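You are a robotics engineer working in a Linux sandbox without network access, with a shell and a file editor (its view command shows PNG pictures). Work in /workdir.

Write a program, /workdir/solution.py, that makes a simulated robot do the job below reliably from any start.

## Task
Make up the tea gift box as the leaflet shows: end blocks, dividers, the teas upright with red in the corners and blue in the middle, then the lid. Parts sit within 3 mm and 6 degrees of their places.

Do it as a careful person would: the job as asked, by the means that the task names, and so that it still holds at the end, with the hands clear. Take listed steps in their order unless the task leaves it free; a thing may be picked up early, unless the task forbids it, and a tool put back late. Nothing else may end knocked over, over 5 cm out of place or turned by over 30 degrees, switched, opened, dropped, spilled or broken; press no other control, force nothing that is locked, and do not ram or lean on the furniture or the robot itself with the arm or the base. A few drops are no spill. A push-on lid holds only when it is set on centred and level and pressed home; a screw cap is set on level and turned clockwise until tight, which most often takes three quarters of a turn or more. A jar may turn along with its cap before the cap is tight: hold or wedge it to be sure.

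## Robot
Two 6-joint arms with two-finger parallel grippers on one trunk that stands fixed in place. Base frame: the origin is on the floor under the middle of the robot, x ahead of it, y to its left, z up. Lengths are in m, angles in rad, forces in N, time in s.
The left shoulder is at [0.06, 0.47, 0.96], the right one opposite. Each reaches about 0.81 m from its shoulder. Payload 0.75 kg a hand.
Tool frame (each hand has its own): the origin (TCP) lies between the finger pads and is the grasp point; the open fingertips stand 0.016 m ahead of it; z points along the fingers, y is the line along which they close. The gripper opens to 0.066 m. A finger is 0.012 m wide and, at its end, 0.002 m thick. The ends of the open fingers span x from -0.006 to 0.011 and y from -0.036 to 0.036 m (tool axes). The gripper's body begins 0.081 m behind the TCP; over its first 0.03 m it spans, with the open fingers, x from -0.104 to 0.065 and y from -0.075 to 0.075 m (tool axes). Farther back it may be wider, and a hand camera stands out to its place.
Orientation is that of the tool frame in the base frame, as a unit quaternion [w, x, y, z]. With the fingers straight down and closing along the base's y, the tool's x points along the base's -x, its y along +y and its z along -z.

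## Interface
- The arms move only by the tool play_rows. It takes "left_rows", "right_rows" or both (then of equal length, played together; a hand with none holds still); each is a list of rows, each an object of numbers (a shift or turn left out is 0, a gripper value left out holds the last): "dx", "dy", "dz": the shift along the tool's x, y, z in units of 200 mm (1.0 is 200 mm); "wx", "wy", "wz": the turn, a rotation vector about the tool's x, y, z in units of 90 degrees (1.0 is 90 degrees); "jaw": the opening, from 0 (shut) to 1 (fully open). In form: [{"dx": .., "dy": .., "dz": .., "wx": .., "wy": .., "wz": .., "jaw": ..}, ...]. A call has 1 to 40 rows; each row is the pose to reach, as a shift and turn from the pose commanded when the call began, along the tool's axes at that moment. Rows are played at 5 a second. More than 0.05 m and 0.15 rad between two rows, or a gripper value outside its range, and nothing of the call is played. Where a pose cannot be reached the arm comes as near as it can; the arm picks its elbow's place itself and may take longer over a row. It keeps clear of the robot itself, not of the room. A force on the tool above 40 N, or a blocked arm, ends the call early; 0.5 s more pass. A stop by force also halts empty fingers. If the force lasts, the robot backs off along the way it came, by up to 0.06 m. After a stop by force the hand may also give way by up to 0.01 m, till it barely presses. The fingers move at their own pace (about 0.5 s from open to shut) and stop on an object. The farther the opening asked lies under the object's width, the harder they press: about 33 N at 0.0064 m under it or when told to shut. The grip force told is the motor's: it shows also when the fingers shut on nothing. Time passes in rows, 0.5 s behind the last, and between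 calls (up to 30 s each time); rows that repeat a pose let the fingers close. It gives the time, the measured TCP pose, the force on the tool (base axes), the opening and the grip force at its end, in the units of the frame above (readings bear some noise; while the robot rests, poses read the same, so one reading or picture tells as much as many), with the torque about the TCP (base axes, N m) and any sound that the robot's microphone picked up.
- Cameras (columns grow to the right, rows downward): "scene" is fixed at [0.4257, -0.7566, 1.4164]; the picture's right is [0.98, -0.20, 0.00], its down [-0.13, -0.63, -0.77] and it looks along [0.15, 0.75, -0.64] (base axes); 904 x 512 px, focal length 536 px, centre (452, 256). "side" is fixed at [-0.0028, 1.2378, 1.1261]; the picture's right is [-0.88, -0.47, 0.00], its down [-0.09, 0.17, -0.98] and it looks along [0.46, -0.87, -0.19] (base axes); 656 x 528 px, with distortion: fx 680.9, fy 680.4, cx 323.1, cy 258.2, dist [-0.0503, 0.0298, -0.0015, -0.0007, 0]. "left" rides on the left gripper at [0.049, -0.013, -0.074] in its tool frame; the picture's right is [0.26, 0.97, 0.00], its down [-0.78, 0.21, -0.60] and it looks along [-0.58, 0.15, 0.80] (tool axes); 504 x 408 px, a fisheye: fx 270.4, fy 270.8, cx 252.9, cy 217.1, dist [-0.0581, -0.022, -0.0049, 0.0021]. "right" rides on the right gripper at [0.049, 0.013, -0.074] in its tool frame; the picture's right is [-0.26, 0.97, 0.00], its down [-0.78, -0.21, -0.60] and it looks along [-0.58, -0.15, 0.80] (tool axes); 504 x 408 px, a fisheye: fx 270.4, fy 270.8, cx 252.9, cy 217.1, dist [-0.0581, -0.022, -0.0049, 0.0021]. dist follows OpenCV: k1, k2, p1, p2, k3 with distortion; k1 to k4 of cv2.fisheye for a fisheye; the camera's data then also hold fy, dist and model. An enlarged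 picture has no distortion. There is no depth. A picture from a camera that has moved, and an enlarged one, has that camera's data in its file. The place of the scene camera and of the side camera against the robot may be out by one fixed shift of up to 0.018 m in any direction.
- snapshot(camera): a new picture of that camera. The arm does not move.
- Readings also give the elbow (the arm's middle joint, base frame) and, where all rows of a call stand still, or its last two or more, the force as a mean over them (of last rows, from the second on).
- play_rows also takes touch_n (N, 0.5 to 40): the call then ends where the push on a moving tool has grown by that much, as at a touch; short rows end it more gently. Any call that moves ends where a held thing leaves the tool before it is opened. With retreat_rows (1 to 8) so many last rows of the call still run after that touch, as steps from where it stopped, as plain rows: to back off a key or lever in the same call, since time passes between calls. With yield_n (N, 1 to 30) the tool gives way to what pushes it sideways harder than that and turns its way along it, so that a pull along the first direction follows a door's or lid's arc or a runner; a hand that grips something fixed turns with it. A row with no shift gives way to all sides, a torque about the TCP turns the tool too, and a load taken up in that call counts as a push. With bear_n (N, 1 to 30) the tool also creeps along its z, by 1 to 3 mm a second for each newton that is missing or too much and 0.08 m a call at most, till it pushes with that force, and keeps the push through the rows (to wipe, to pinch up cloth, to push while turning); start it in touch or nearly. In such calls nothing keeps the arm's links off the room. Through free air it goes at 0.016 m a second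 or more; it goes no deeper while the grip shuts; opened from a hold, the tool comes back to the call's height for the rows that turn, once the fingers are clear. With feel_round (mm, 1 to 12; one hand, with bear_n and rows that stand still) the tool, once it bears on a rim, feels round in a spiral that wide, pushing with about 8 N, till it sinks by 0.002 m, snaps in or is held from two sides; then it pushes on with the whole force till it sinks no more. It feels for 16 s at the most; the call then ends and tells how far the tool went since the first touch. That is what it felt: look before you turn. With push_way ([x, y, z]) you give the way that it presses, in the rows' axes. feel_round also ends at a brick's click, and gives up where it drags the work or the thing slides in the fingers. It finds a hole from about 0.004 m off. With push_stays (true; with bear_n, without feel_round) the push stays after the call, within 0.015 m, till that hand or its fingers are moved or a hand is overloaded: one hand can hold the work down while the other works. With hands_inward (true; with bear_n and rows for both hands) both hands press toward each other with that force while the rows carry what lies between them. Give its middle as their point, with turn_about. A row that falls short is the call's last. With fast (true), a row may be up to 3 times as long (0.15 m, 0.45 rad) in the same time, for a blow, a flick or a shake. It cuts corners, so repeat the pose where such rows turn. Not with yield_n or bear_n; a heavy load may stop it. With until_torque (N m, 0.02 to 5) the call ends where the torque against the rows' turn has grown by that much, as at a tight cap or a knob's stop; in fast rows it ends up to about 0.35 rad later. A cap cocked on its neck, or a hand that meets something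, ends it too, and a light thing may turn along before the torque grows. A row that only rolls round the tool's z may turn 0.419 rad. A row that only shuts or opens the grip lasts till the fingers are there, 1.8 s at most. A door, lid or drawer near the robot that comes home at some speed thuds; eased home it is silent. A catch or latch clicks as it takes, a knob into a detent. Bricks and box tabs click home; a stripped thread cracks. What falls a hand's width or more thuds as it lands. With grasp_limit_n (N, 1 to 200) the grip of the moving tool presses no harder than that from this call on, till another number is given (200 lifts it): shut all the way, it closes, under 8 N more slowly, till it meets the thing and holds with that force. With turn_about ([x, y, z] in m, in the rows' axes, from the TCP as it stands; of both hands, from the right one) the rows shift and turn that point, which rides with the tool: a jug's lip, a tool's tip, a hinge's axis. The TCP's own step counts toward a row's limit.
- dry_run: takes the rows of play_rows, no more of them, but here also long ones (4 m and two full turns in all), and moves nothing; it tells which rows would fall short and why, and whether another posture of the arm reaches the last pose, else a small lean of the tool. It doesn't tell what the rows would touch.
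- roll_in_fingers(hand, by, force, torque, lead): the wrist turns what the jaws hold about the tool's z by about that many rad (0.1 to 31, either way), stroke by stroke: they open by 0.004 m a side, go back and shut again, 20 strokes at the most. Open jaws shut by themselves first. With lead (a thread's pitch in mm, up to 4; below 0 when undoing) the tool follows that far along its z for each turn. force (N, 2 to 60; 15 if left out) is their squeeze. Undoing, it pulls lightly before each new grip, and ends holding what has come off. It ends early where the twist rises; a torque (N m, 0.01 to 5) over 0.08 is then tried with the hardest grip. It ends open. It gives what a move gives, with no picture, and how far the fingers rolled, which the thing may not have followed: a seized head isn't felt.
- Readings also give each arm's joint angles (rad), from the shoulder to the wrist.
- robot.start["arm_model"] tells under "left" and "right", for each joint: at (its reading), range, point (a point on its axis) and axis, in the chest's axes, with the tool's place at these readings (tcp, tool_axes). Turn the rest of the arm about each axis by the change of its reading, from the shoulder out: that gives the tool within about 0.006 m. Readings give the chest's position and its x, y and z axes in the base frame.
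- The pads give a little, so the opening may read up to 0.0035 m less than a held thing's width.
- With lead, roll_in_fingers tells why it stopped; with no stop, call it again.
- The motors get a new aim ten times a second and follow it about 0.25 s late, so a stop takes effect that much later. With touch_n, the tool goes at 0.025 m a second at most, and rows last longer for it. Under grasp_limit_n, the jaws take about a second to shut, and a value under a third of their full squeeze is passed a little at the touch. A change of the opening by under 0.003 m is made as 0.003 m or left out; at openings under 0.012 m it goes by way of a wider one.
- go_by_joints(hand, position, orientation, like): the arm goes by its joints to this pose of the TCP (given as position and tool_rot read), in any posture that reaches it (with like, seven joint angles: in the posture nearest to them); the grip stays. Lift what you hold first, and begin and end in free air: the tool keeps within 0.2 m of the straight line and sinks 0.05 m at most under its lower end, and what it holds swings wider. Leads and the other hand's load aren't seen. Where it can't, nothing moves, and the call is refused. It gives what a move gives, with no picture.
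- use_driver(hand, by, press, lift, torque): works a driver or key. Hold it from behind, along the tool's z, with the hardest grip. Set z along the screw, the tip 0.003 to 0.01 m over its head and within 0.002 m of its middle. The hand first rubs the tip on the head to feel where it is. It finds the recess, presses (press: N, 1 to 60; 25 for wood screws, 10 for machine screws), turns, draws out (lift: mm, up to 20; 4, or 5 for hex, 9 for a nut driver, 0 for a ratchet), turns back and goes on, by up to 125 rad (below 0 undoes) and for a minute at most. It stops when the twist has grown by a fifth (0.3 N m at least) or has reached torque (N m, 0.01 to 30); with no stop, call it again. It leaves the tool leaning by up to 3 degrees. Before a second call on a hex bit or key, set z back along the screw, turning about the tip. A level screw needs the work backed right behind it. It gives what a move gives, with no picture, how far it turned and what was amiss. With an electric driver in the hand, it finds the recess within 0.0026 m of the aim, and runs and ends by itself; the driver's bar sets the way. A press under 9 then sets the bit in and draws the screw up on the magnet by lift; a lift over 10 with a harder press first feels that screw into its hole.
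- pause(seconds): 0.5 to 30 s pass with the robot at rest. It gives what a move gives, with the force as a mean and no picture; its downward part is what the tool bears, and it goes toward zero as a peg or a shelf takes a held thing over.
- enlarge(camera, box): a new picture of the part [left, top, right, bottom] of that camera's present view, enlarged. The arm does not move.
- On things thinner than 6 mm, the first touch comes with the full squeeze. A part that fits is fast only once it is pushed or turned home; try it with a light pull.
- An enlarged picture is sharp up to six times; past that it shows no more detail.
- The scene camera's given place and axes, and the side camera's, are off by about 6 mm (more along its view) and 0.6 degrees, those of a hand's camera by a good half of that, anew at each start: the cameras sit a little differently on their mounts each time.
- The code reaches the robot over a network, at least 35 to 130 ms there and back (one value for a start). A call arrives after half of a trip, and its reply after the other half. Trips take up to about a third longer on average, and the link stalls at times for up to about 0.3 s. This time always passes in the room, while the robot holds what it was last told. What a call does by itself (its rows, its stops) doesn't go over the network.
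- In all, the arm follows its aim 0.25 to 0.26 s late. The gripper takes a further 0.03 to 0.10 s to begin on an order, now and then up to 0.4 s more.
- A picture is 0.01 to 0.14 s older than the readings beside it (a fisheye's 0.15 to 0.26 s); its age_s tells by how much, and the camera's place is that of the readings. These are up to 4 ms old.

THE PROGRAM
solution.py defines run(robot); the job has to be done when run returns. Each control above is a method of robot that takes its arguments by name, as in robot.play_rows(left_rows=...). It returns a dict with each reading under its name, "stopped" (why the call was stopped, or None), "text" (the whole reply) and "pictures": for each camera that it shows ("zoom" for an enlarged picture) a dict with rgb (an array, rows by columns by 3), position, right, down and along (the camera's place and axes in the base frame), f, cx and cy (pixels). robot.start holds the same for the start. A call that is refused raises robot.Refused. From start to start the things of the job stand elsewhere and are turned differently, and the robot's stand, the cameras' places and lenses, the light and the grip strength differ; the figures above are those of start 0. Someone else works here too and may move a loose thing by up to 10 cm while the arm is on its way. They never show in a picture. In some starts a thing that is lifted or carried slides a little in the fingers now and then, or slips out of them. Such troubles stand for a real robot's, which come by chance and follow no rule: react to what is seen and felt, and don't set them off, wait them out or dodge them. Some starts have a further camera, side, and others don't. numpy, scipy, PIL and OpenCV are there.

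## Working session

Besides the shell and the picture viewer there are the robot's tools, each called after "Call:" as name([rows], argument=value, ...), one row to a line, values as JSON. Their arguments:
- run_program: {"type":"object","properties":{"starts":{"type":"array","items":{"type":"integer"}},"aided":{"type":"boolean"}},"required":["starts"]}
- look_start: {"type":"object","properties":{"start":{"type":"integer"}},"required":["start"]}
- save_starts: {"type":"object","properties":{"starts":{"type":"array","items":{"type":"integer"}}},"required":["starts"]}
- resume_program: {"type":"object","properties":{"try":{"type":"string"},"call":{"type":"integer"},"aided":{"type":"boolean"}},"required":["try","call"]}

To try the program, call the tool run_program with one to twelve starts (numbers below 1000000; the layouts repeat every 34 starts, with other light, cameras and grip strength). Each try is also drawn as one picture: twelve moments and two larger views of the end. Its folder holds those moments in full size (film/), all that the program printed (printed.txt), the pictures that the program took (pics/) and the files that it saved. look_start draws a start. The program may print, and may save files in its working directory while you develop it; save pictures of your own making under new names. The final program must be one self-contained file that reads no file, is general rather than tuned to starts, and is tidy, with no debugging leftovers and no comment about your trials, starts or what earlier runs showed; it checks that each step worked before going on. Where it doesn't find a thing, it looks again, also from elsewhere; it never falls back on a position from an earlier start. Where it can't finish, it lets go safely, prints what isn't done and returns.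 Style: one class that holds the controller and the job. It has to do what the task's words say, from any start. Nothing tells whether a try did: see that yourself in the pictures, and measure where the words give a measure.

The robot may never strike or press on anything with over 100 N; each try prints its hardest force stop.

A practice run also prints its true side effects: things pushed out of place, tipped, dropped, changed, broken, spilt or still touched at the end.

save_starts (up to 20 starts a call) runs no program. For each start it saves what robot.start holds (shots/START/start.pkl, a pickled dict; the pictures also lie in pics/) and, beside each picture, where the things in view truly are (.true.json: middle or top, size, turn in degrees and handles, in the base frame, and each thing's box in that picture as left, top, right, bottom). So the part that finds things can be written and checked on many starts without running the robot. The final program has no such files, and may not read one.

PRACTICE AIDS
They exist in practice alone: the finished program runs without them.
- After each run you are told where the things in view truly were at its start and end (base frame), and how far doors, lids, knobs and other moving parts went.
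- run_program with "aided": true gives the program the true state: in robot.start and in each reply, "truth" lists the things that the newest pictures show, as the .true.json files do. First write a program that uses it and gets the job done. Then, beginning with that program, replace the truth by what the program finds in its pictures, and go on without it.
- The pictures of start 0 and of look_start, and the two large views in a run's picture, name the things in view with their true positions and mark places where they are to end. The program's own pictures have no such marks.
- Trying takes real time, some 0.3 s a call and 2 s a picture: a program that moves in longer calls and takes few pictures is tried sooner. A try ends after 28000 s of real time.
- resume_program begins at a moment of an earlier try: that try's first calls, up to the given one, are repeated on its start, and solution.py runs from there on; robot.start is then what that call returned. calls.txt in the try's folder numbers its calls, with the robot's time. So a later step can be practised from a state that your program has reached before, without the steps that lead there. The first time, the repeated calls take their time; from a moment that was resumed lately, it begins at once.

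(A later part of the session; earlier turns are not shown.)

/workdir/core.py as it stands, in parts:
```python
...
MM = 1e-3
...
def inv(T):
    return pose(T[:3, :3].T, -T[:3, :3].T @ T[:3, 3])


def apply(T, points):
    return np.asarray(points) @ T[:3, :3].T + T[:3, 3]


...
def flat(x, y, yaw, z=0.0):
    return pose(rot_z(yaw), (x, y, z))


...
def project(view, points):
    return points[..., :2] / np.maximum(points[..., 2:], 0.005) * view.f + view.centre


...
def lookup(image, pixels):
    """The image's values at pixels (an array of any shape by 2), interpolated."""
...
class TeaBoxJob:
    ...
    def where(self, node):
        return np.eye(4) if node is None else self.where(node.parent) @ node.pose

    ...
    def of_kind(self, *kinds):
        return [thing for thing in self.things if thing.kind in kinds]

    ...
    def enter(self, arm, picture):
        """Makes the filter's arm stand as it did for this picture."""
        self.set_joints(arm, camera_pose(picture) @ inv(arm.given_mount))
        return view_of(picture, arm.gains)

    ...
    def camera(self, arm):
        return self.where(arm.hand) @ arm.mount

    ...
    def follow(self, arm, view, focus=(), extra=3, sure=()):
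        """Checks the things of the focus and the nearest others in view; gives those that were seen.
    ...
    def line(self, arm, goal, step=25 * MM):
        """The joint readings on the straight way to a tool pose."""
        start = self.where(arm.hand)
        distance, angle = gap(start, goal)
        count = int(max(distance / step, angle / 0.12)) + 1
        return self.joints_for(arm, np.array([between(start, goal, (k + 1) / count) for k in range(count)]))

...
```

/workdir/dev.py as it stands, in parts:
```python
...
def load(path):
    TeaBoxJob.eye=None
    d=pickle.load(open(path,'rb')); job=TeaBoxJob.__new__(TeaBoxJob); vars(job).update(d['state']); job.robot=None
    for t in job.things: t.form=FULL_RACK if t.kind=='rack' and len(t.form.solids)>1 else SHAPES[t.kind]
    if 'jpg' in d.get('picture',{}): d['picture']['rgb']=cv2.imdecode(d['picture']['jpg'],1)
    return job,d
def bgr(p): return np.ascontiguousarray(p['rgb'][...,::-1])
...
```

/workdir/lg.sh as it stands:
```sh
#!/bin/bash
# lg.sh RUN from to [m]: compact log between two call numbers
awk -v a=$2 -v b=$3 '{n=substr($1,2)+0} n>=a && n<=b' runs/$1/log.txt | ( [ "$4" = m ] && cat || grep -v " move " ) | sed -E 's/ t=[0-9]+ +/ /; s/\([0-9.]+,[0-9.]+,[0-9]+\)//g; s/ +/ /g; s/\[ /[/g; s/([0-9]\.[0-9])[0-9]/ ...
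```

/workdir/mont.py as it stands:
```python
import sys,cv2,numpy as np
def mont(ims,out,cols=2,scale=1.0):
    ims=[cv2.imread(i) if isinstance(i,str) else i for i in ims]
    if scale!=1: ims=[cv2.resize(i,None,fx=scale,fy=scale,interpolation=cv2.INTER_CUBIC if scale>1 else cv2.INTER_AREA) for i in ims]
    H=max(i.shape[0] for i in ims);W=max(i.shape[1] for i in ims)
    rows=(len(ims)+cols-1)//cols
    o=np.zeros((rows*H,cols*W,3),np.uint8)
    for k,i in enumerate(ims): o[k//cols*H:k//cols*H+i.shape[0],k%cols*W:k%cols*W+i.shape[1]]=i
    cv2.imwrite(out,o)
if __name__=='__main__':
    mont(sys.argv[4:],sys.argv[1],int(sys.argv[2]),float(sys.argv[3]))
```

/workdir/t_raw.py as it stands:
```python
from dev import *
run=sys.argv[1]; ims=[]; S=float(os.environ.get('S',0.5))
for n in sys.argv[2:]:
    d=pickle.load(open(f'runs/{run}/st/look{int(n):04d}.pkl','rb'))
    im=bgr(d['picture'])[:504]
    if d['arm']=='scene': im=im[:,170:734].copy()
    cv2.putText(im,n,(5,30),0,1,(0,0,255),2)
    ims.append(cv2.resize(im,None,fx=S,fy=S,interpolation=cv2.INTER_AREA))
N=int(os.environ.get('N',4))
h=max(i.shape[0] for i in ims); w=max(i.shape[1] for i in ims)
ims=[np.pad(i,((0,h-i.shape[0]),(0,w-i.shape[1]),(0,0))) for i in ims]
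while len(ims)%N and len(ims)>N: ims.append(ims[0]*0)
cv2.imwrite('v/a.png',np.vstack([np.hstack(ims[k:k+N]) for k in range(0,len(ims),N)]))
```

View /workdir/v/a.png

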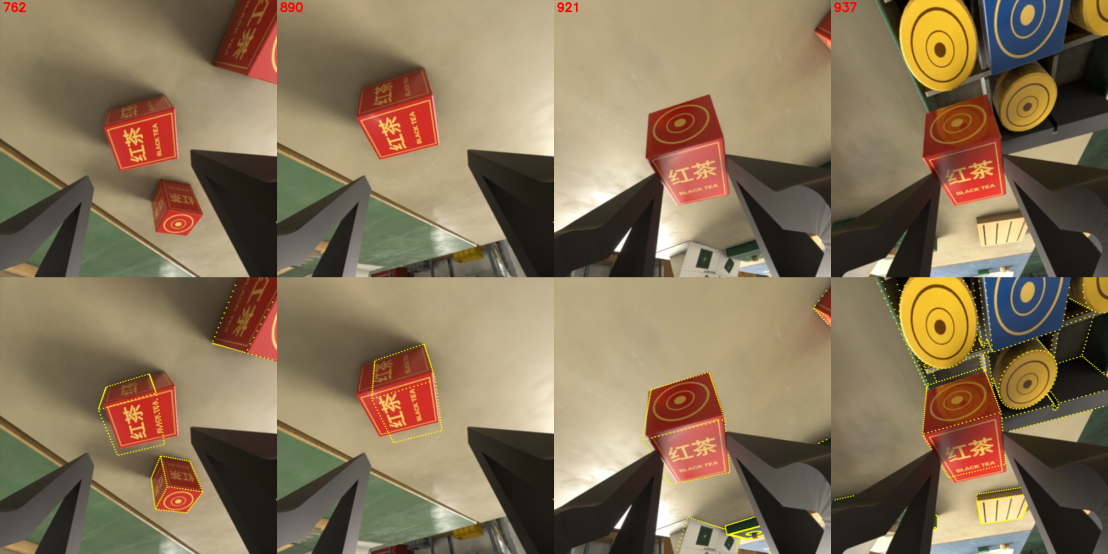

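```bash
cd /workdir; sed -i "s|d=pickle.load(open(f'runs/{run}/st/look{int(n):04d}.pkl','rb'))|_,d=load(f'runs/{run}/st/look{int(n):04d}.pkl')|" t_raw.py; S=0.5 python t_raw.py 033_start104 688 692 701 721; cat src/40_model*; grep -n "def dump" -A16 tail.py
```

```text
class TeaBoxJob:
    """Makes up the tea gift box, and holds the controller that it is done with.

    All that is known of the arms' errors and of the things' places is kept in one Kalman filter. Its
    nodes are poses on a parent (the stand, an arm's link, a hand, the box); the hands' cameras feed it.
    """

    def __init__(self, robot):
        self.robot, self.reply = robot, robot.start
        self.rng = np.random.default_rng(0)
        self.cov, self.nodes, self.things = np.zeros((0, 0)), [], []
        self.stand = self.add_node(None, shift(z=-BENCH_HEIGHT), (0, 0, 12, 0.3, 0.3, 0))
        self.arms = [self.make_arm('left', 1), self.make_arm('right', -1)]
        self.eye = Bag(name='scene', mount=np.eye(4), gains=None, hand=self.add_node(
            self.stand, camera_pose(robot.start['pictures']['scene']), (12, 12, 15, 0.6, 0.6, 0.6)))
        for kind, count in COUNTS.items():
            for _ in range(count):
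                self.add_thing(kind, None, np.eye(4), np.zeros(6)).lost = True
        self.box, self.rack, self.leaflet = (self.of_kind(kind)[0] for kind in ('box', 'rack', 'leaflet'))
        self.rack.form = FULL_RACK
        self.bench, self.move, self.setbacks, self.drift = None, None, 0, np.zeros(2)
        self.filled = [None] * len(PLACES)

    # ------------------------------------------------------------ what is known

    @staticmethod
    def variances(sigmas):
        return np.diag((np.array(sigmas) * np.repeat([MM, DEG], 3)) ** 2)

    def add_node(self, parent, local, sigmas):
        """sigmas: the doubt along and about its own axes, in millimetres and degrees."""
        node = Bag(at=slice(len(self.cov), len(self.cov) + 6), parent=parent, pose=local, rates=np.eye(6))
        self.cov = block_diag(self.cov, self.variances(sigmas))
        self.nodes.append(node)
        return node

    def make_arm(self, name, side):
        arm = Bag(name=name, side=side, shoulder=shift(0.06, 0.47 * side, 0.96), offsets=np.zeros(6),
                  gains=None, opening=JAW_SPAN, command=None, q=None, parked=False, rising=np.zeros(6, bool),
                  lag=np.zeros((2, 6)))
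        arm.base = self.add_node(self.stand, arm.shoulder, (3, 3, 3, 0.4, 0.4, 0.4))
        arm.links = self.add_node(arm.base, np.eye(4), np.zeros(6))
        self.cov[arm.links.at, arm.links.at] = np.diag((np.array([1.5, 0.8, 0.8, 4.5, 2, 3.5]) * DEG) ** 2)
        arm.wrist = self.add_node(arm.links, np.eye(4), (2, 2, 2, 0.4, 0.4, 0.4))
        arm.hand = self.add_node(arm.wrist, np.eye(4), np.zeros(6))
        read = self.read_pose(arm)
        arm.mount = arm.given_mount = inv(read) @ camera_pose(self.robot.start['pictures'][name])
        self.set_joints(arm, read)
        return arm

    def read_pose(self, arm):
        w, x, y, z = self.reply[arm.name + '_tool_rot']
        return pose(Rotation.from_quat([x, y, z, w]).as_matrix(), self.reply[arm.name + '_position'])

    def set_joints(self, arm, read):
        """Takes in a read tool pose. The hand's own small error is forgotten as the arm moves."""
        q = arm_joints(inv(arm.shoulder) @ read)
        kept = 0.0 if arm.q is None else math.exp(-np.abs(q - arm.q).sum() / 0.6)
        arm.q, at = q, arm.hand.at
        arm.links.pose, arm.links.rates = arm_pose(q + arm.offsets)
        arm.hand.pose = twist(kept * untwist(arm.hand.pose))
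        self.cov[at] *= kept
        self.cov[:, at] *= kept
        self.cov[at, at] += (1.005 - kept ** 2) * self.variances((0.7, 0.7, 0.7, 0.22, 0.22, 0.22))

    def where(self, node):
        return np.eye(4) if node is None else self.where(node.parent) @ node.pose

    def rates(self, node):
        """How the node twists, in its own frame, with the filter's state."""
        if node is None:
            return np.zeros((6, len(self.cov)))
        rates = adjoint(inv(node.pose)) @ self.rates(node.parent)
        rates[:, node.at] += node.rates
        return rates

    def relative(self, thing, node):
        """A thing's pose in the frame of a node, and how it twists there with the filter's state."""
        T = inv(self.where(node)) @ self.where(thing)
        return T, self.rates(thing) - adjoint(inv(T)) @ self.rates(node)

    def attach(self, thing, parent):
        thing.pose, rates = self.relative(thing, parent)
        thing.parent = parent
        self.cov[thing.at] = rates @ self.cov
        self.cov[:, thing.at] = self.cov @ rates.T

    def turn_frame(self, thing, turn):
        """Turns a thing's own frame about its axis."""
        thing.pose, rates = thing.pose @ turn, adjoint(inv(turn))
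        self.cov[thing.at] = rates @ self.cov[thing.at]
        self.cov[:, thing.at] = self.cov[:, thing.at] @ rates.T

    def put(self, thing, parent, local, sigmas):
        """Forgets all about where a thing was."""
        thing.parent, thing.pose = parent, local
        self.cov[thing.at] = self.cov[:, thing.at] = 0
        self.cov[thing.at, thing.at] = self.variances(sigmas)

    def add_thing(self, kind, parent, local, sigmas):
        thing = self.add_node(parent, local, sigmas)
        vars(thing).update(kind=kind, form=SHAPES[kind], lost=False, sides_known=True)
        self.things.append(thing)
        return thing

    def of_kind(self, *kinds):
        return [thing for thing in self.things if thing.kind in kinds]

    def on_bench(self):
        return [thing for thing in self.things if thing.parent is None and not thing.lost]

    def correct(self, change):
        for node in self.nodes:
            if change[node.at].any():
                node.pose = node.pose @ twist(change[node.at])
        for arm in self.arms:
            arm.offsets = arm.offsets + change[arm.links.at]
            arm.links.pose, arm.links.rates = arm_pose(arm.q + arm.offsets)

    def surprise(self, arm, thing, fit):
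        """The squared number of standard deviations by which a fit differs from what was expected."""
        T, rates = self.relative(thing, arm.hand)
        off = untwist(inv(fit.pose) @ inv(arm.mount) @ T)
        return off @ np.linalg.solve(np.eye(6) + fit.information @ rates @ self.cov @ rates.T, fit.information @ off)

    def fuse(self, arm, thing, fit):
        """Takes a fit of a thing in this arm's picture into the filter."""
        change = np.zeros(len(self.cov))
        for _ in range(4):
            T, rates = self.relative(thing, arm.hand)
            off = untwist(inv(fit.pose) @ inv(arm.mount) @ T) - rates @ change
            shared = self.cov @ rates.T
            gain = shared @ np.linalg.inv(np.eye(6) + fit.information @ rates @ shared)
            step = gain @ (fit.pull - fit.information @ off) - change
            self.correct(step)
            change += step
            if np.abs(step).max() < 3 * MM:
                break
        self.cov -= gain @ fit.information @ shared.T
        self.cov = (self.cov + self.cov.T) / 2

33:def dump(job, name, **more):
34-    os.makedirs('st', exist_ok=True)
35-    if 'picture' in more:
36-        more['picture'] = dict(more['picture'], rgb=None, jpg=cv2.imencode('.jpg', more['picture']['rgb'], [cv2.IMWRITE_JPEG_QUALITY, 97, cv2.IMWRITE_JPEG_SAMPLING_FACTOR, cv2.IMWRITE_JPEG_SAMPLING_FACTOR_444])[1])
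37-    pickle.dump(dict(state=state_of(job), n=job.robot.n, **more), open(f'st/{name}.pkl', 'wb'))
```

View /workdir/v/a.png

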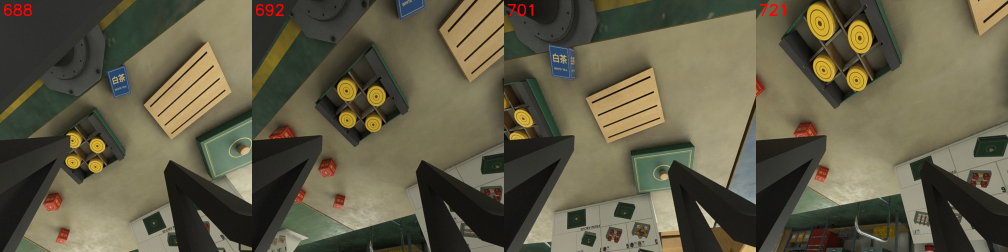

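```bash
cd /workdir; for d in runs/0{2[0-9],3[0-9]}_start*; do [ -f $d/log.txt ] && awk -v d=$(basename $d) '/ MOVE /{m=$4" "$5" pl"$7" t"$11; n=0} / jaws .* 0 -> /{g=1;n=0} / move /{n++} /STOPPED.*left the tool/{print d, $1, m, "moves since grip:", n, $7}' $d/log.txt; done; grep -l "left the tool" runs/*/log.txt | wc -l; ls runs | wc -l; cat src/20_shapes* | sed -n 1,58p
```

```text
022_start40 #154 red right plNone t7 moves since grip: 0 4
023_start55 #76 block right plNone t21 moves since grip: 0 4
026_start62 #463 yellow right pl9 t35 moves since grip: 0 4
026_start68 #770 lid left pl15 t35 moves since grip: 1 7
031_start89 #634 yellow left plNone t49 moves since grip: 0 4
031_start90 #202 block left pl0 t7 moves since grip: 0 2
033_start104 #680 blue right plNone t51 moves since grip: 1 29
033_start105 #722 red right pl11 t7 moves since grip: 1 11
033_start105 #786 red right pl11 t7 moves since grip: 0 3
8
87
# ---------------------------------------------------------------- shapes of the parts
# A shape is a set of convex solids, for occlusion, and of the edges that a camera sees.
# Its origin is in the middle of its foot. Measures are in millimetres until shape() is done.

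NONE, GREEN, RED, YELLOW, BLUE, DARK, WHITE, WOOD, HAND = range(9)


def extrude(outline, axis, low, high):
    """Corners and edges of a flat outline drawn out along an axis."""
    a, b = (np.insert(np.array(outline, float), axis, level, axis=1) for level in (low, high))
    edges = np.concatenate([np.stack([a, np.roll(a, 1, 0)], 1), np.stack([b, np.roll(b, 1, 0)], 1),
                            np.stack([a, b], 1)])
    return np.vstack([a, b]), edges


def rectangle(x, y):
    return [(-x, -y), (x, -y), (x, y), (-x, y)]


def circle(radius, count=24):
    angles = np.arange(count) * 2 * math.pi / count
    return radius * np.c_[np.cos(angles), np.sin(angles)]


def cuboid(xs, ys, zs):
    return np.array([(x, y, z) for x in xs for y in ys for z in zs], float)


def shape(solids, edges=(), drums=(), top=None, repeats=2):
    """solids: (corners, colour); edges: arrays of end points; drums: (radius, low, high).

    top is the height at which it is known by its outline; it looks the same `repeats` times a turn.
    """
    planes = []
    for corners, _ in solids:
        faces = ConvexHull(corners * MM).equations
        planes.append(faces[np.unique(np.round(faces, 6) + 0.0, axis=0, return_index=True)[1]])
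    corners = np.vstack([c for c, _ in solids]) * MM
    low, high = corners.min(0), corners.max(0)
    return Bag(planes=np.vstack(planes), starts=np.cumsum([0] + [len(p) for p in planes[:-1]]),
               colours=np.array([c for _, c in solids]), low=low, high=high, repeats=repeats,
               middle=(low + high) / 2, radius=np.linalg.norm(high - low) / 2,
               edges=np.concatenate(edges) * MM if len(edges) else np.zeros((0, 2, 3)),
               drums=np.array(drums).reshape(-1, 3) * MM, top=high[2] if top is None else top * MM,
               solids=solids)


def box_shape(x=88.5, y=72.5, height=40.0, wall=2.5, floor=4.0):
    solids = []
    for s in (-1, 1):
        solids += [(cuboid((-x, x), (s * y, s * (y - wall)), (0, height)), GREEN),
                   (cuboid((s * x, s * (x - wall)), (-y, y), (0, height)), GREEN)]
    solids.append((cuboid((-x + wall, x - wall), (-y + wall, y - wall), (0, floor)), WHITE))
    return shape(solids, [extrude(rectangle(x, y), 2, 0, height)[1],
                          extrude(rectangle(x - wall, y - wall), 2, floor, height)[1]])


def block_shape(x=8.0, y=68.5, height=56.0, at=23.5, groove=1.9, depth=5.7):
```

```bash
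cd /workdir; grep -n "SETB\|NOTE" runs/031_start89/log.txt | head -6 | cut -c1-120; ls runs/031_start89/st | grep -E "look06[3-9]" | tr '\n' ' '; S=0.6 N=3 python t_raw.py 031_start89 $(ls runs/031_start89/st | grep -E "look06[3-9]" | sed -E 's/look0*([0-9]+).pkl/\1/' | head -7 | tail -6)
```

```text
525:#559 t=689 SETBACK the yellow is not seen where it should be
527:#559 t=689 NOTE survey right 1 ['yellow']
599:#635 t=768 SETBACK stopped in row 4 (left hand): the held thing left the tool; the commanded pose is now the measure
602:#638 t=771 NOTE survey left 1 ['yellow']
606:#642 t=780 NOTE survey left 4 ['yellow']
616:#655 t=798 NOTE survey right 5 ['yellow']
look0641.pkl look0645.pkl look0648.pkl look0651.pkl look0654.pkl look0658.pkl look0661.pkl look0664.pkl look0667.pkl look0670.pkl look0674.pkl look0677.pkl look0680.pkl look0683.pkl look0687.pkl look0690.pkl look0693.pkl look0696.pkl look0699.pkl 
```

View /workdir/v/a.png

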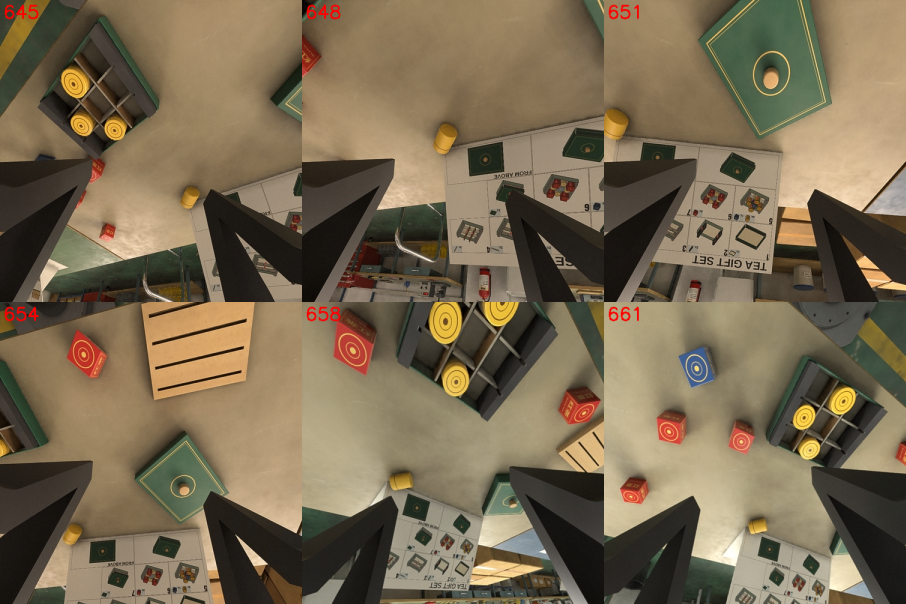

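```bash
cd /workdir; for s in 97 98 99 100 101 102 103 104 105 106 107; do echo -n "$s: "; grep VIEW runs/033_start$s/log.txt | awk 'NR==2||NR==4||NR==6||NR==11{print} {l=$0} END{print l}' | sed -E 's/.*VIEW //; s/ +/ /g; s/\[ /[/g' | awk -F'|' '{split($1,a,/[][ ]+/); split($2,b,/[][ ]+/); printf "(%s %s p%s; %s %s p%s) ", a[2],a[3],a[6],b[3],b[4],b[7]} END{print ""}'; done; grep -n "beyond" runs/033_start101/log.txt | cut -c1-100; W=160 ./lg.sh 033_start101 $(grep "beyond" runs/033_start101/log.txt | head -1 | sed -E 's/#([0-9]+).*/\1/' | awk '{print $1-22, $1+2}') m | grep -v eye
```

```text
97: (0.1 0.7 p-0.2; -0.5 -0.6 p0.3) (0.3 0.7 p-0.3; 0.5 0.2 p-0.5) (-0. 0.4 p-0.2; 0.2 -0.1 p-0.1) (-0.4 0.7 p0.; 0.5 0. p-0.1) (1.8 1.2 p0.2; 0.2 0.1 p0.6) 
98: (-0.3 0.7 p0.; -0.1 0.2 p0.2) (-0.1 -0.2 p0.; -0.4 0.2 p-0.) (0.2 0.9 p0.; -0.5 -0.3 p0.) (0.2 0. p-0.2; -0.4 -0.1 p0.1) (2.2 0.2 p-0.; -0.1 0.4 p0.2) 
99: (-0.2 -0.1 p-0.1; -0.8 -0.9 p0.1) (0.3 0.5 p-0.; 0.7 0.9 p0.) (0.1 0.5 p-0.1; -0.1 0.7 p0.1) (-0.1 -0.1 p-0.1; -0.2 0.6 p0.) (-0.3 -0. p-0.1; 1. 0.6 p-0.) 
100: (-0.2 -0.8 p0.; -0.4 -0.2 p-0.1) (1.4 0.7 p0.1; -0.5 -0.5 p0.1) (0.4 1.2 p-0.1; -1. -0.9 p0.2) (0.4 0.9 p-0.2; -0.9 -0.4 p0.1) (0.9 1. p-0.1; -1.2 -0.7 p0.4) 
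101: (-0.5 -0.1 p0.4; -0.1 0.8 p0.2) (0.8 -0.5 p-1.4; 0.6 1. p0.3) (-0.5 -0.1 p-0.5; 0.7 0.5 p0.1) (0.1 -0.5 p-0.3; -0.2 0.3 p-0.) (-0.3 0.6 p1.8; 3.3 -0.4 p-0.8) 
102: (0.3 -0.2 p-0.2; -0.4 -0.3 p0.2) (0.2 0.9 p-0.2; 1.3 -1.5 p-1.2) (0.6 1. p-0.3; 0.1 -0.4 p0.3) (1.3 0.7 p-0.7; 0.2 -0.3 p0.6) (0.8 0.1 p-0.7; -0.3 -0.6 p0.6) 
103: (-0. -0.7 p-0.2; -0.2 0.1 p0.1) (0.2 0.9 p0.; 0.2 -0.9 p-0.2) (0.1 0.4 p-0.1; -0.2 -0.7 p-0.3) (-0.4 -0.5 p0.; -0.7 -0.6 p-0.1) (-0.2 -0.5 p0.; -0.1 0.2 p0.1) 
104: (-0.6 0.3 p0.1; 0.1 1.7 p0.) (1.1 0.7 p0.1; -0.6 -0.3 p-0.) (-0.2 0.1 p-0.1; 0.3 -0.7 p-0.1) (-0.6 -0.4 p-0.1; -0.4 -0.3 p0.5) (0.5 -0.6 p0.1; -0.1 -0.8 p0.) 
105: (-0.5 -1.1 p-0.2; -0.3 0.9 p0.2) (0.6 0.3 p-0.1; 0. -0.5 p0.2) (-0.6 -0. p-0.3; 0.2 -0.2 p0.2) (0.2 -0.9 p0.1; 0.5 0.2 p-0.1) (-0.2 -0.3 p0.4; -1.1 0.1 p2.5) 
106: (-0.3 -1.3 p-0.; -0.1 -0.5 p-0.1) (-0.4 0.3 p0.1; -0.2 -0.7 p-0.1) (-0.4 1.2 p-0.; -0.3 0.4 p0.2) (-1. 0.1 p0.5; -0.1 0.2 p0.1) (0.2 0.3 p0.6; -0.2 -0.7 p0.1) 
107: (-0.9 -0.2 p0.3; 0.5 -0.1 p0.) (-0.2 -0.4 p-0.1; 0.1 1. p-0.4) (-0.6 -0.3 p0.1; 0.5 0.7 p-0.4) (-0.4 -0.2 p0.1; 0.2 -0.1 p-0.2) (-0.2 -0.5 p0.2; 1.9 0.2 p0.) 
204:#233 t=342 SETBACK a pose is beyond the right arm
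221:#250 t=354 SETBACK a pose is beyond the right arm
#211 move r 1 L0.7 miss [-1.4 0.9 -1.4] F [2.1, 2.2, 4.8] 
#213 look r blo blo red 
#214 move r 1 L0.6 miss [0.1 -0.5 -0.4] F [0.9, 2.0, 5.2] 
#215 jaws r 0 -> 15.0 22.8
#216 move r 4 L0.3 miss [-0.2 -0.3 -1.5] F [2.5, 1.6, -6.9] 
#218 look r blo blo red | H [0.7 -0.1 2.3 0.4 0.1 0.0] S [-9.7 -311.7 75.5 0. -0.2 -161.7]
#219 move r 26 L0.2 miss [0.4 -0.4 -1.3] F [-12.5, -15.0, 0.0] 
#222 look r box blo lid lon | H [0.7 -0.0 2.4 0.3 0.0 -0.0] S [38.3 -0.0 75.6 -0.3 0.2 -24.8]
#223 move r 2 L0.3 miss [-1.0 -0.8 -1.7] F [1.7, 0.6, 3.3] 
#226 look r blo box yel lid | H [0.6 -0.0 2.4 0.3 0.0 -0.0] S [34.6 -0.2 44.9 -0.4 0.3 -23.9]
#227 move r 1 L0.3 miss [1.2 -1.8 -2.5] F [12.3, 13.4, -5.4] 
#228 move r 1 L0.6 miss [-0.0 0.1 0.1] F [-5.5, -7.4, 2.9] 
#229 move r 1 L0 miss [0.5 0.1 -0.3] F [-2.0, -1.7, 4.1] 
#232 look r blo box yel lid? lon | H [0.6 -0.0 2.4 0.2 -0.0 -0.0] S [36.5 1.1 29.1 -0.2 0.1 -24.1]
#232 GATE block 40 ok calls 10
#233 move r 1 L0 miss [-0.8 -1.8 -2.9] F [-10.1, -13.3, 2.5] 
#233 move r 4 L0 miss [6.4 7.0 -0.4] F [-10.1, -13.3, 2.5] 
#233 SETBACK a pose is beyond the right arm
#235 STEP 0
#235 NOTE again 1
```

```bash
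cd /workdir; cat > t_blk.py <<'E'
import re,sys
for s in sys.argv[1:]:
    print(s)
    last=''
    for l in open(f'runs/{s}/log.txt'):
        if ' MOVE ' in l: last=' '.join(l.split()[3:7])+' t'+l.split()[10]; tr=''
        if ' TRIM ' in l: tr=re.sub(r'\s+',' ',l.split('TRIM')[1].strip())
        if ' VIEW ' in l:
            p=[[float(x) for x in re.findall(r'-?\d+\.\d*',q)] for q in l.split('VIEW')[1].split('|')]
            if len(p)>=11: print(' ',l.split()[0],last,tr,'| blk',[(q[0],q[1],q[4]) for q in p[:2]],'lon',p[2][0],p[3][0],'cro',p[4][1],p[5][1])
E
python t_blk.py 033_start97 033_start98 033_start101 033_start107
```

```text
033_start97
  #705 blue right place 10 t28 blue 0 [0.17 0.41] [ 0.17 0.41 19.49] | blk [(-0.4, 0.7, 0.0), (0.5, 0.0, -0.1)] lon 1.2 -0.4 cro -0.7 -0.2
  #753 red right place 12 t7 red 4 [0.88 0.02] [-1.04 -0.51 14.59] | blk [(-0.4, 0.7, 0.0), (-0.2, 0.1, 0.0)] lon 1.2 -0.4 cro -0.8 -0.2
  #800 red right place 11 t0 red 1 [-3.01 1.17] [-0.19 -0.45 8.92] | blk [(-0.4, 0.8, 0.0), (-0.3, -0.2, 0.2)] lon 1.1 -0.4 cro -0.8 -0.2
  #877 red right place 14 t21 red 2 [ 1.25 -0.15] [ 0.24 0.37 16.08] | blk [(-0.1, 0.6, 0.1), (-0.7, -0.1, 0.5)] lon 1.2 -0.4 cro -0.8 -0.2
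  #927 red right place 13 t42 red 1 [2.29 0.22] [ 0.7 -0.17 10.95] | blk [(1.8, 0.7, 0.2), (-0.6, -0.1, 0.5)] lon 1.1 -0.4 cro -0.8 -0.2
  #972 lid left place 15 t21  | blk [(1.8, 1.2, 0.2), (0.2, 0.1, 0.6)] lon 1.1 -0.4 cro -0.8 -0.2
033_start98
  #630 blue right place 10 t35 blue 3 [-1.02 1.16] [ 0.22 -0.75 15.89] | blk [(0.2, 0.0, -0.2), (-0.4, -0.1, 0.1)] lon 1.0 0.3 cro 0.3 0.5
  #681 red right place 12 t0 red 2 [-1.4 0.85] [-0.19 -0.52 12.6 ] | blk [(0.1, 0.2, -0.2), (0.0, 0.2, 0.2)] lon 1.0 0.2 cro 0.3 0.4
  #725 red right place 14 t7 red 1 [-2.46 -0.12] [-0.18 -0.72 12.47] | blk [(0.0, 0.3, -0.2), (-0.0, -0.0, 0.1)] lon 1.0 0.2 cro 0.2 0.4
  #781 red right place 11 t0 red 1 [-1.06 -2.72] [-0.49 -0.28 9.44] | blk [(0.1, 0.3, -0.2), (-0.0, 0.2, 0.1)] lon 1.0 0.2 cro 0.3 0.4
  #827 red right place 13 t21 red 0 [-0.24 -0.65] [-0.24 -0.65 19.26] | blk [(2.1, 0.3, -0.0), (-0.0, 0.3, 0.1)] lon 1.0 0.3 cro 0.3 0.4
  #868 lid left place 15 t28  | blk [(2.2, 0.2, -0.0), (-0.1, 0.4, 0.2)] lon 1.0 0.3 cro 0.3 0.5
033_start101
  #986 blue right place 10 t14 blue 3 [-0.76 1.14] [-0.51 -0.4 17.55] | blk [(0.1, -0.5, -0.3), (-0.2, 0.3, -0.0)] lon -1.0 -0.7 cro 1.1 0.8
  #1040 red right place 12 t0 red 2 [-1.81 1.44] [ 0.35 0.59 13.61] | blk [(0.1, -0.5, -0.3), (-0.2, 0.1, -0.0)] lon -1.0 -0.6 cro 1.0 0.8
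  #1088 red right place 11 t0 red 3 [-0.74 0.68] [-0.98 0.08 12.7 ] | blk [(0.1, -0.3, -0.2), (-0.0, -0.1, -0.0)] lon -1.0 -0.7 cro 1.1 0.8
  #1134 red right place 14 t14 red 1 [-2.3 0.03] [-0.43 -0.16 16.15] | blk [(0.4, -0.3, -0.1), (1.3, -0.6, -0.2)] lon -1.0 -0.7 cro 1.1 0.8
  #1191 red right place 13 t21 red 1 [-0.99 0.83] [ 0.34 -0.42 14.84] | blk [(0.8, -0.1, -0.1), (2.7, 0.0, -1.0)] lon -1.0 -0.7 cro 1.1 0.8
  #1234 lid left place 15 t21  | blk [(-0.3, 0.6, 1.8), (3.3, -0.4, -0.8)] lon -1.1 -0.7 cro 1.1 0.8
033_start107
  #772 blue right place 10 t35 blue 5 [-1.67 0.09] [ 0.76 0.23 17.07] | blk [(-0.4, -0.2, 0.1), (0.2, -0.1, -0.2)] lon 0.2 -0.6 cro 0.6 -0.4
  #820 red left place 12 t14 red 2 [-1.84 -0.31] [ 0.41 -0.03 16.24] | blk [(-0.3, -0.3, 0.1), (-0.1, 0.4, -0.1)] lon 0.2 -0.7 cro 0.6 -0.4
  #869 red right place 13 t21 red 2 [-1.1 -0.67] [-0.68 -0.46 20.89] | blk [(-0.3, -0.4, 0.1), (-0.1, 0.3, -0.1)] lon 0.3 -0.7 cro 0.7 -0.4
  #914 red right place 11 t21 red 0 [0.17 0.76] [ 0.17 0.76 20.58] | blk [(-0.3, -0.5, 0.1), (1.7, -0.1, 0.1)] lon 0.3 -0.6 cro 0.7 -0.4
  #982 red left place 14 t21 red 1 [-0.47 -1.04] [ 0.17 -0.12 10.75] | blk [(-0.3, -0.4, 0.1), (1.7, 0.3, 0.1)] lon 0.3 -0.6 cro 0.7 -0.4
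  #1023 lid left place 15 t14  | blk [(-0.2, -0.5, 0.2), (1.9, 0.2, 0.0)] lon 0.3 -0.6 cro 0.7 -0.4
```

```bash
cd /workdir; cat > t_cov.py <<'E'
import re,glob,collections
c=collections.Counter(); ex=collections.defaultdict(list)
for f in glob.glob('runs/03[0-3]_start*/log.txt'):
    for l in open(f):
        if ' look ' not in l and ' eye ' not in l: continue
        for k,flag,s,cv,sh in re.findall(r'(\w{3})(!NO|\?|)\(([\d.]+),([\d.]+),(\d+)\)',l):
            if flag=='' :
                key=(k,'eye' if ' eye ' in l else 'hand', 'low' if float(cv)<0.42 else 'ok')
                c[key]+=1
                if key[2]=='low' and k in('red','blu','yel'): ex[key].append((f.split('/')[1],l.split()[0],s,cv,sh))
for k in sorted(c): print(k,c[k])
for k in ex:
    by=collections.Counter(e[0] for e in ex[k]); print(k,by.most_common(8)); print('   ',[e for e in ex[k] if float(e[3])<0.25][:12])
E
python t_cov.py
```

```text
('blo', 'eye', 'low') 23
('blo', 'eye', 'ok') 1850
('blo', 'hand', 'low') 82
('blo', 'hand', 'ok') 5065
('blu', 'eye', 'low') 10
('blu', 'eye', 'ok') 229
('blu', 'hand', 'low') 17
('blu', 'hand', 'ok') 829
('box', 'eye', 'ok') 3289
('box', 'hand', 'low') 14
('box', 'hand', 'ok') 3967
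('cro', 'eye', 'ok') 504
('cro', 'hand', 'ok') 2144
('lid', 'eye', 'ok') 96
('lid', 'hand', 'low') 8
('lid', 'hand', 'ok') 1042
('lon', 'eye', 'ok') 1147
('lon', 'hand', 'ok') 2977
('rac', 'hand', 'ok') 791
('red', 'eye', 'ok') 882
('red', 'hand', 'ok') 3008
('yel', 'eye', 'low') 15
('yel', 'eye', 'ok') 1188
('yel', 'hand', 'low') 30
('yel', 'hand', 'ok') 4094
('blu', 'hand', 'low') [('031_start90', 5), ('031_start94', 2), ('031_start88', 2), ('031_start86', 1), ('033_start97', 1), ('033_start98', 1), ('031_start92', 1), ('033_start101', 1)]
    [('031_start86', '#32', '0.99', '0.2', '10'), ('031_start94', '#32', '1.00', '0.2', '4'), ('033_start101', '#172', '0.91', '0.1', '4'), ('033_start104', '#780', '0.94', '0.0', '5'), ('032_start86', '#32', '0.99', '0.2', '10')]
('yel', 'hand', 'low') [('033_start102', 7), ('033_start99', 6), ('031_start92', 4), ('031_start88', 3), ('033_start100', 3), ('033_start106', 3), ('031_start94', 2), ('031_start87', 1)]
    [('033_start99', '#816', '0.97', '0.2', '5'), ('033_start99', '#914', '0.99', '0.2', '5')]
('blu', 'eye', 'low') [('031_start92', 3), ('031_start93', 3), ('031_start88', 2), ('033_start98', 1), ('033_start103', 1)]
    [('031_start92', '#720', '0.91', '0.0', '5'), ('031_start92', '#816', '0.93', '0.0', '5'), ('031_start92', '#820', '0.92', '0.0', '5'), ('031_start93', '#895', '0.96', '0.2', '5')]
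('yel', 'eye', 'low') [('031_start87', 11), ('031_start92', 4)]
    []
```

```bash
cd /workdir; grep "MOVE yellow.*tilt [345]" runs/03[13]_start*/log.txt | head -4 | cut -c1-130; cat > t_rect.py <<'E'
from dev import *
ims=[]
for a in sys.argv[1:]:
    run,n,kind=a.split(':')
    job,d=load(f'runs/{run}/st/look{int(n):04d}.pkl')
    arm=[a for a in job.arms if a.name==d['arm']][0]; view=job.enter(arm,d['picture'])
    back=inv(job.camera(arm))
    t=min([t for t in job.of_kind(kind) if t.parent is None and not t.lost],key=lambda t:np.linalg.norm((back@job.where(t))[:3,3]))
    job.follow(arm,view,[t],1)
    T=inv(job.camera(arm))@job.where(t); eye=inv(T)[:3,3]; a=math.atan2(eye[1],eye[0])
    if kind!='yellow': a=round(a/(math.pi/2))*math.pi/2
    y,z=np.meshgrid(np.arange(-20,20.01,.2),np.arange(56,-3,-.2))
    x=np.sqrt(20.5**2-y**2) if kind=='yellow' else y*0+20.5
    im=lookup(bgr(d['picture']),project(view,apply(T@flat(0,0,a),np.dstack([x,y,z])*MM))).copy()
    for h in range(0,56,5):
        r=int((56-h)*5); cv2.line(im,(0,r),(8,r),(255,255,255),1); cv2.putText(im,str(h),(10,r+4),0,.35,(255,255,255),1)
    ims.append(im)
cv2.imwrite('v/a.png',np.hstack(ims))
E
ls runs/031_start89/st | grep -E "look06[23]" | tr '\n' ' '
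```

```text
runs/031_start89/log.txt:#622 t=744 MOVE yellow left place None cost 9.9 tilt 49 [0.63 0.02]
runs/031_start92/log.txt:#528 t=585 MOVE yellow right place 6 cost 5.4 tilt 35 [ 0.51 -0.38]
runs/031_start94/log.txt:#568 t=702 MOVE yellow left place 6 cost 4.8 tilt 35 [0.65 0.1 ]
runs/031_start96/log.txt:#490 t=563 MOVE yellow right place 7 cost 3.6 tilt 35 [ 0.6  -0.13]
look0621.pkl look0622.pkl look0626.pkl look0629.pkl 
```

```bash
cd /workdir; ls runs/031_start92/st | grep -E "look053" | tr '\n' ' '; python t_rect.py 033_start104:648:blue 033_start104:672:blue 031_start89:629:yellow 031_start89:626:yellow
```

```text
look0531.pkl look0534.pkl look0539.pkl 
```

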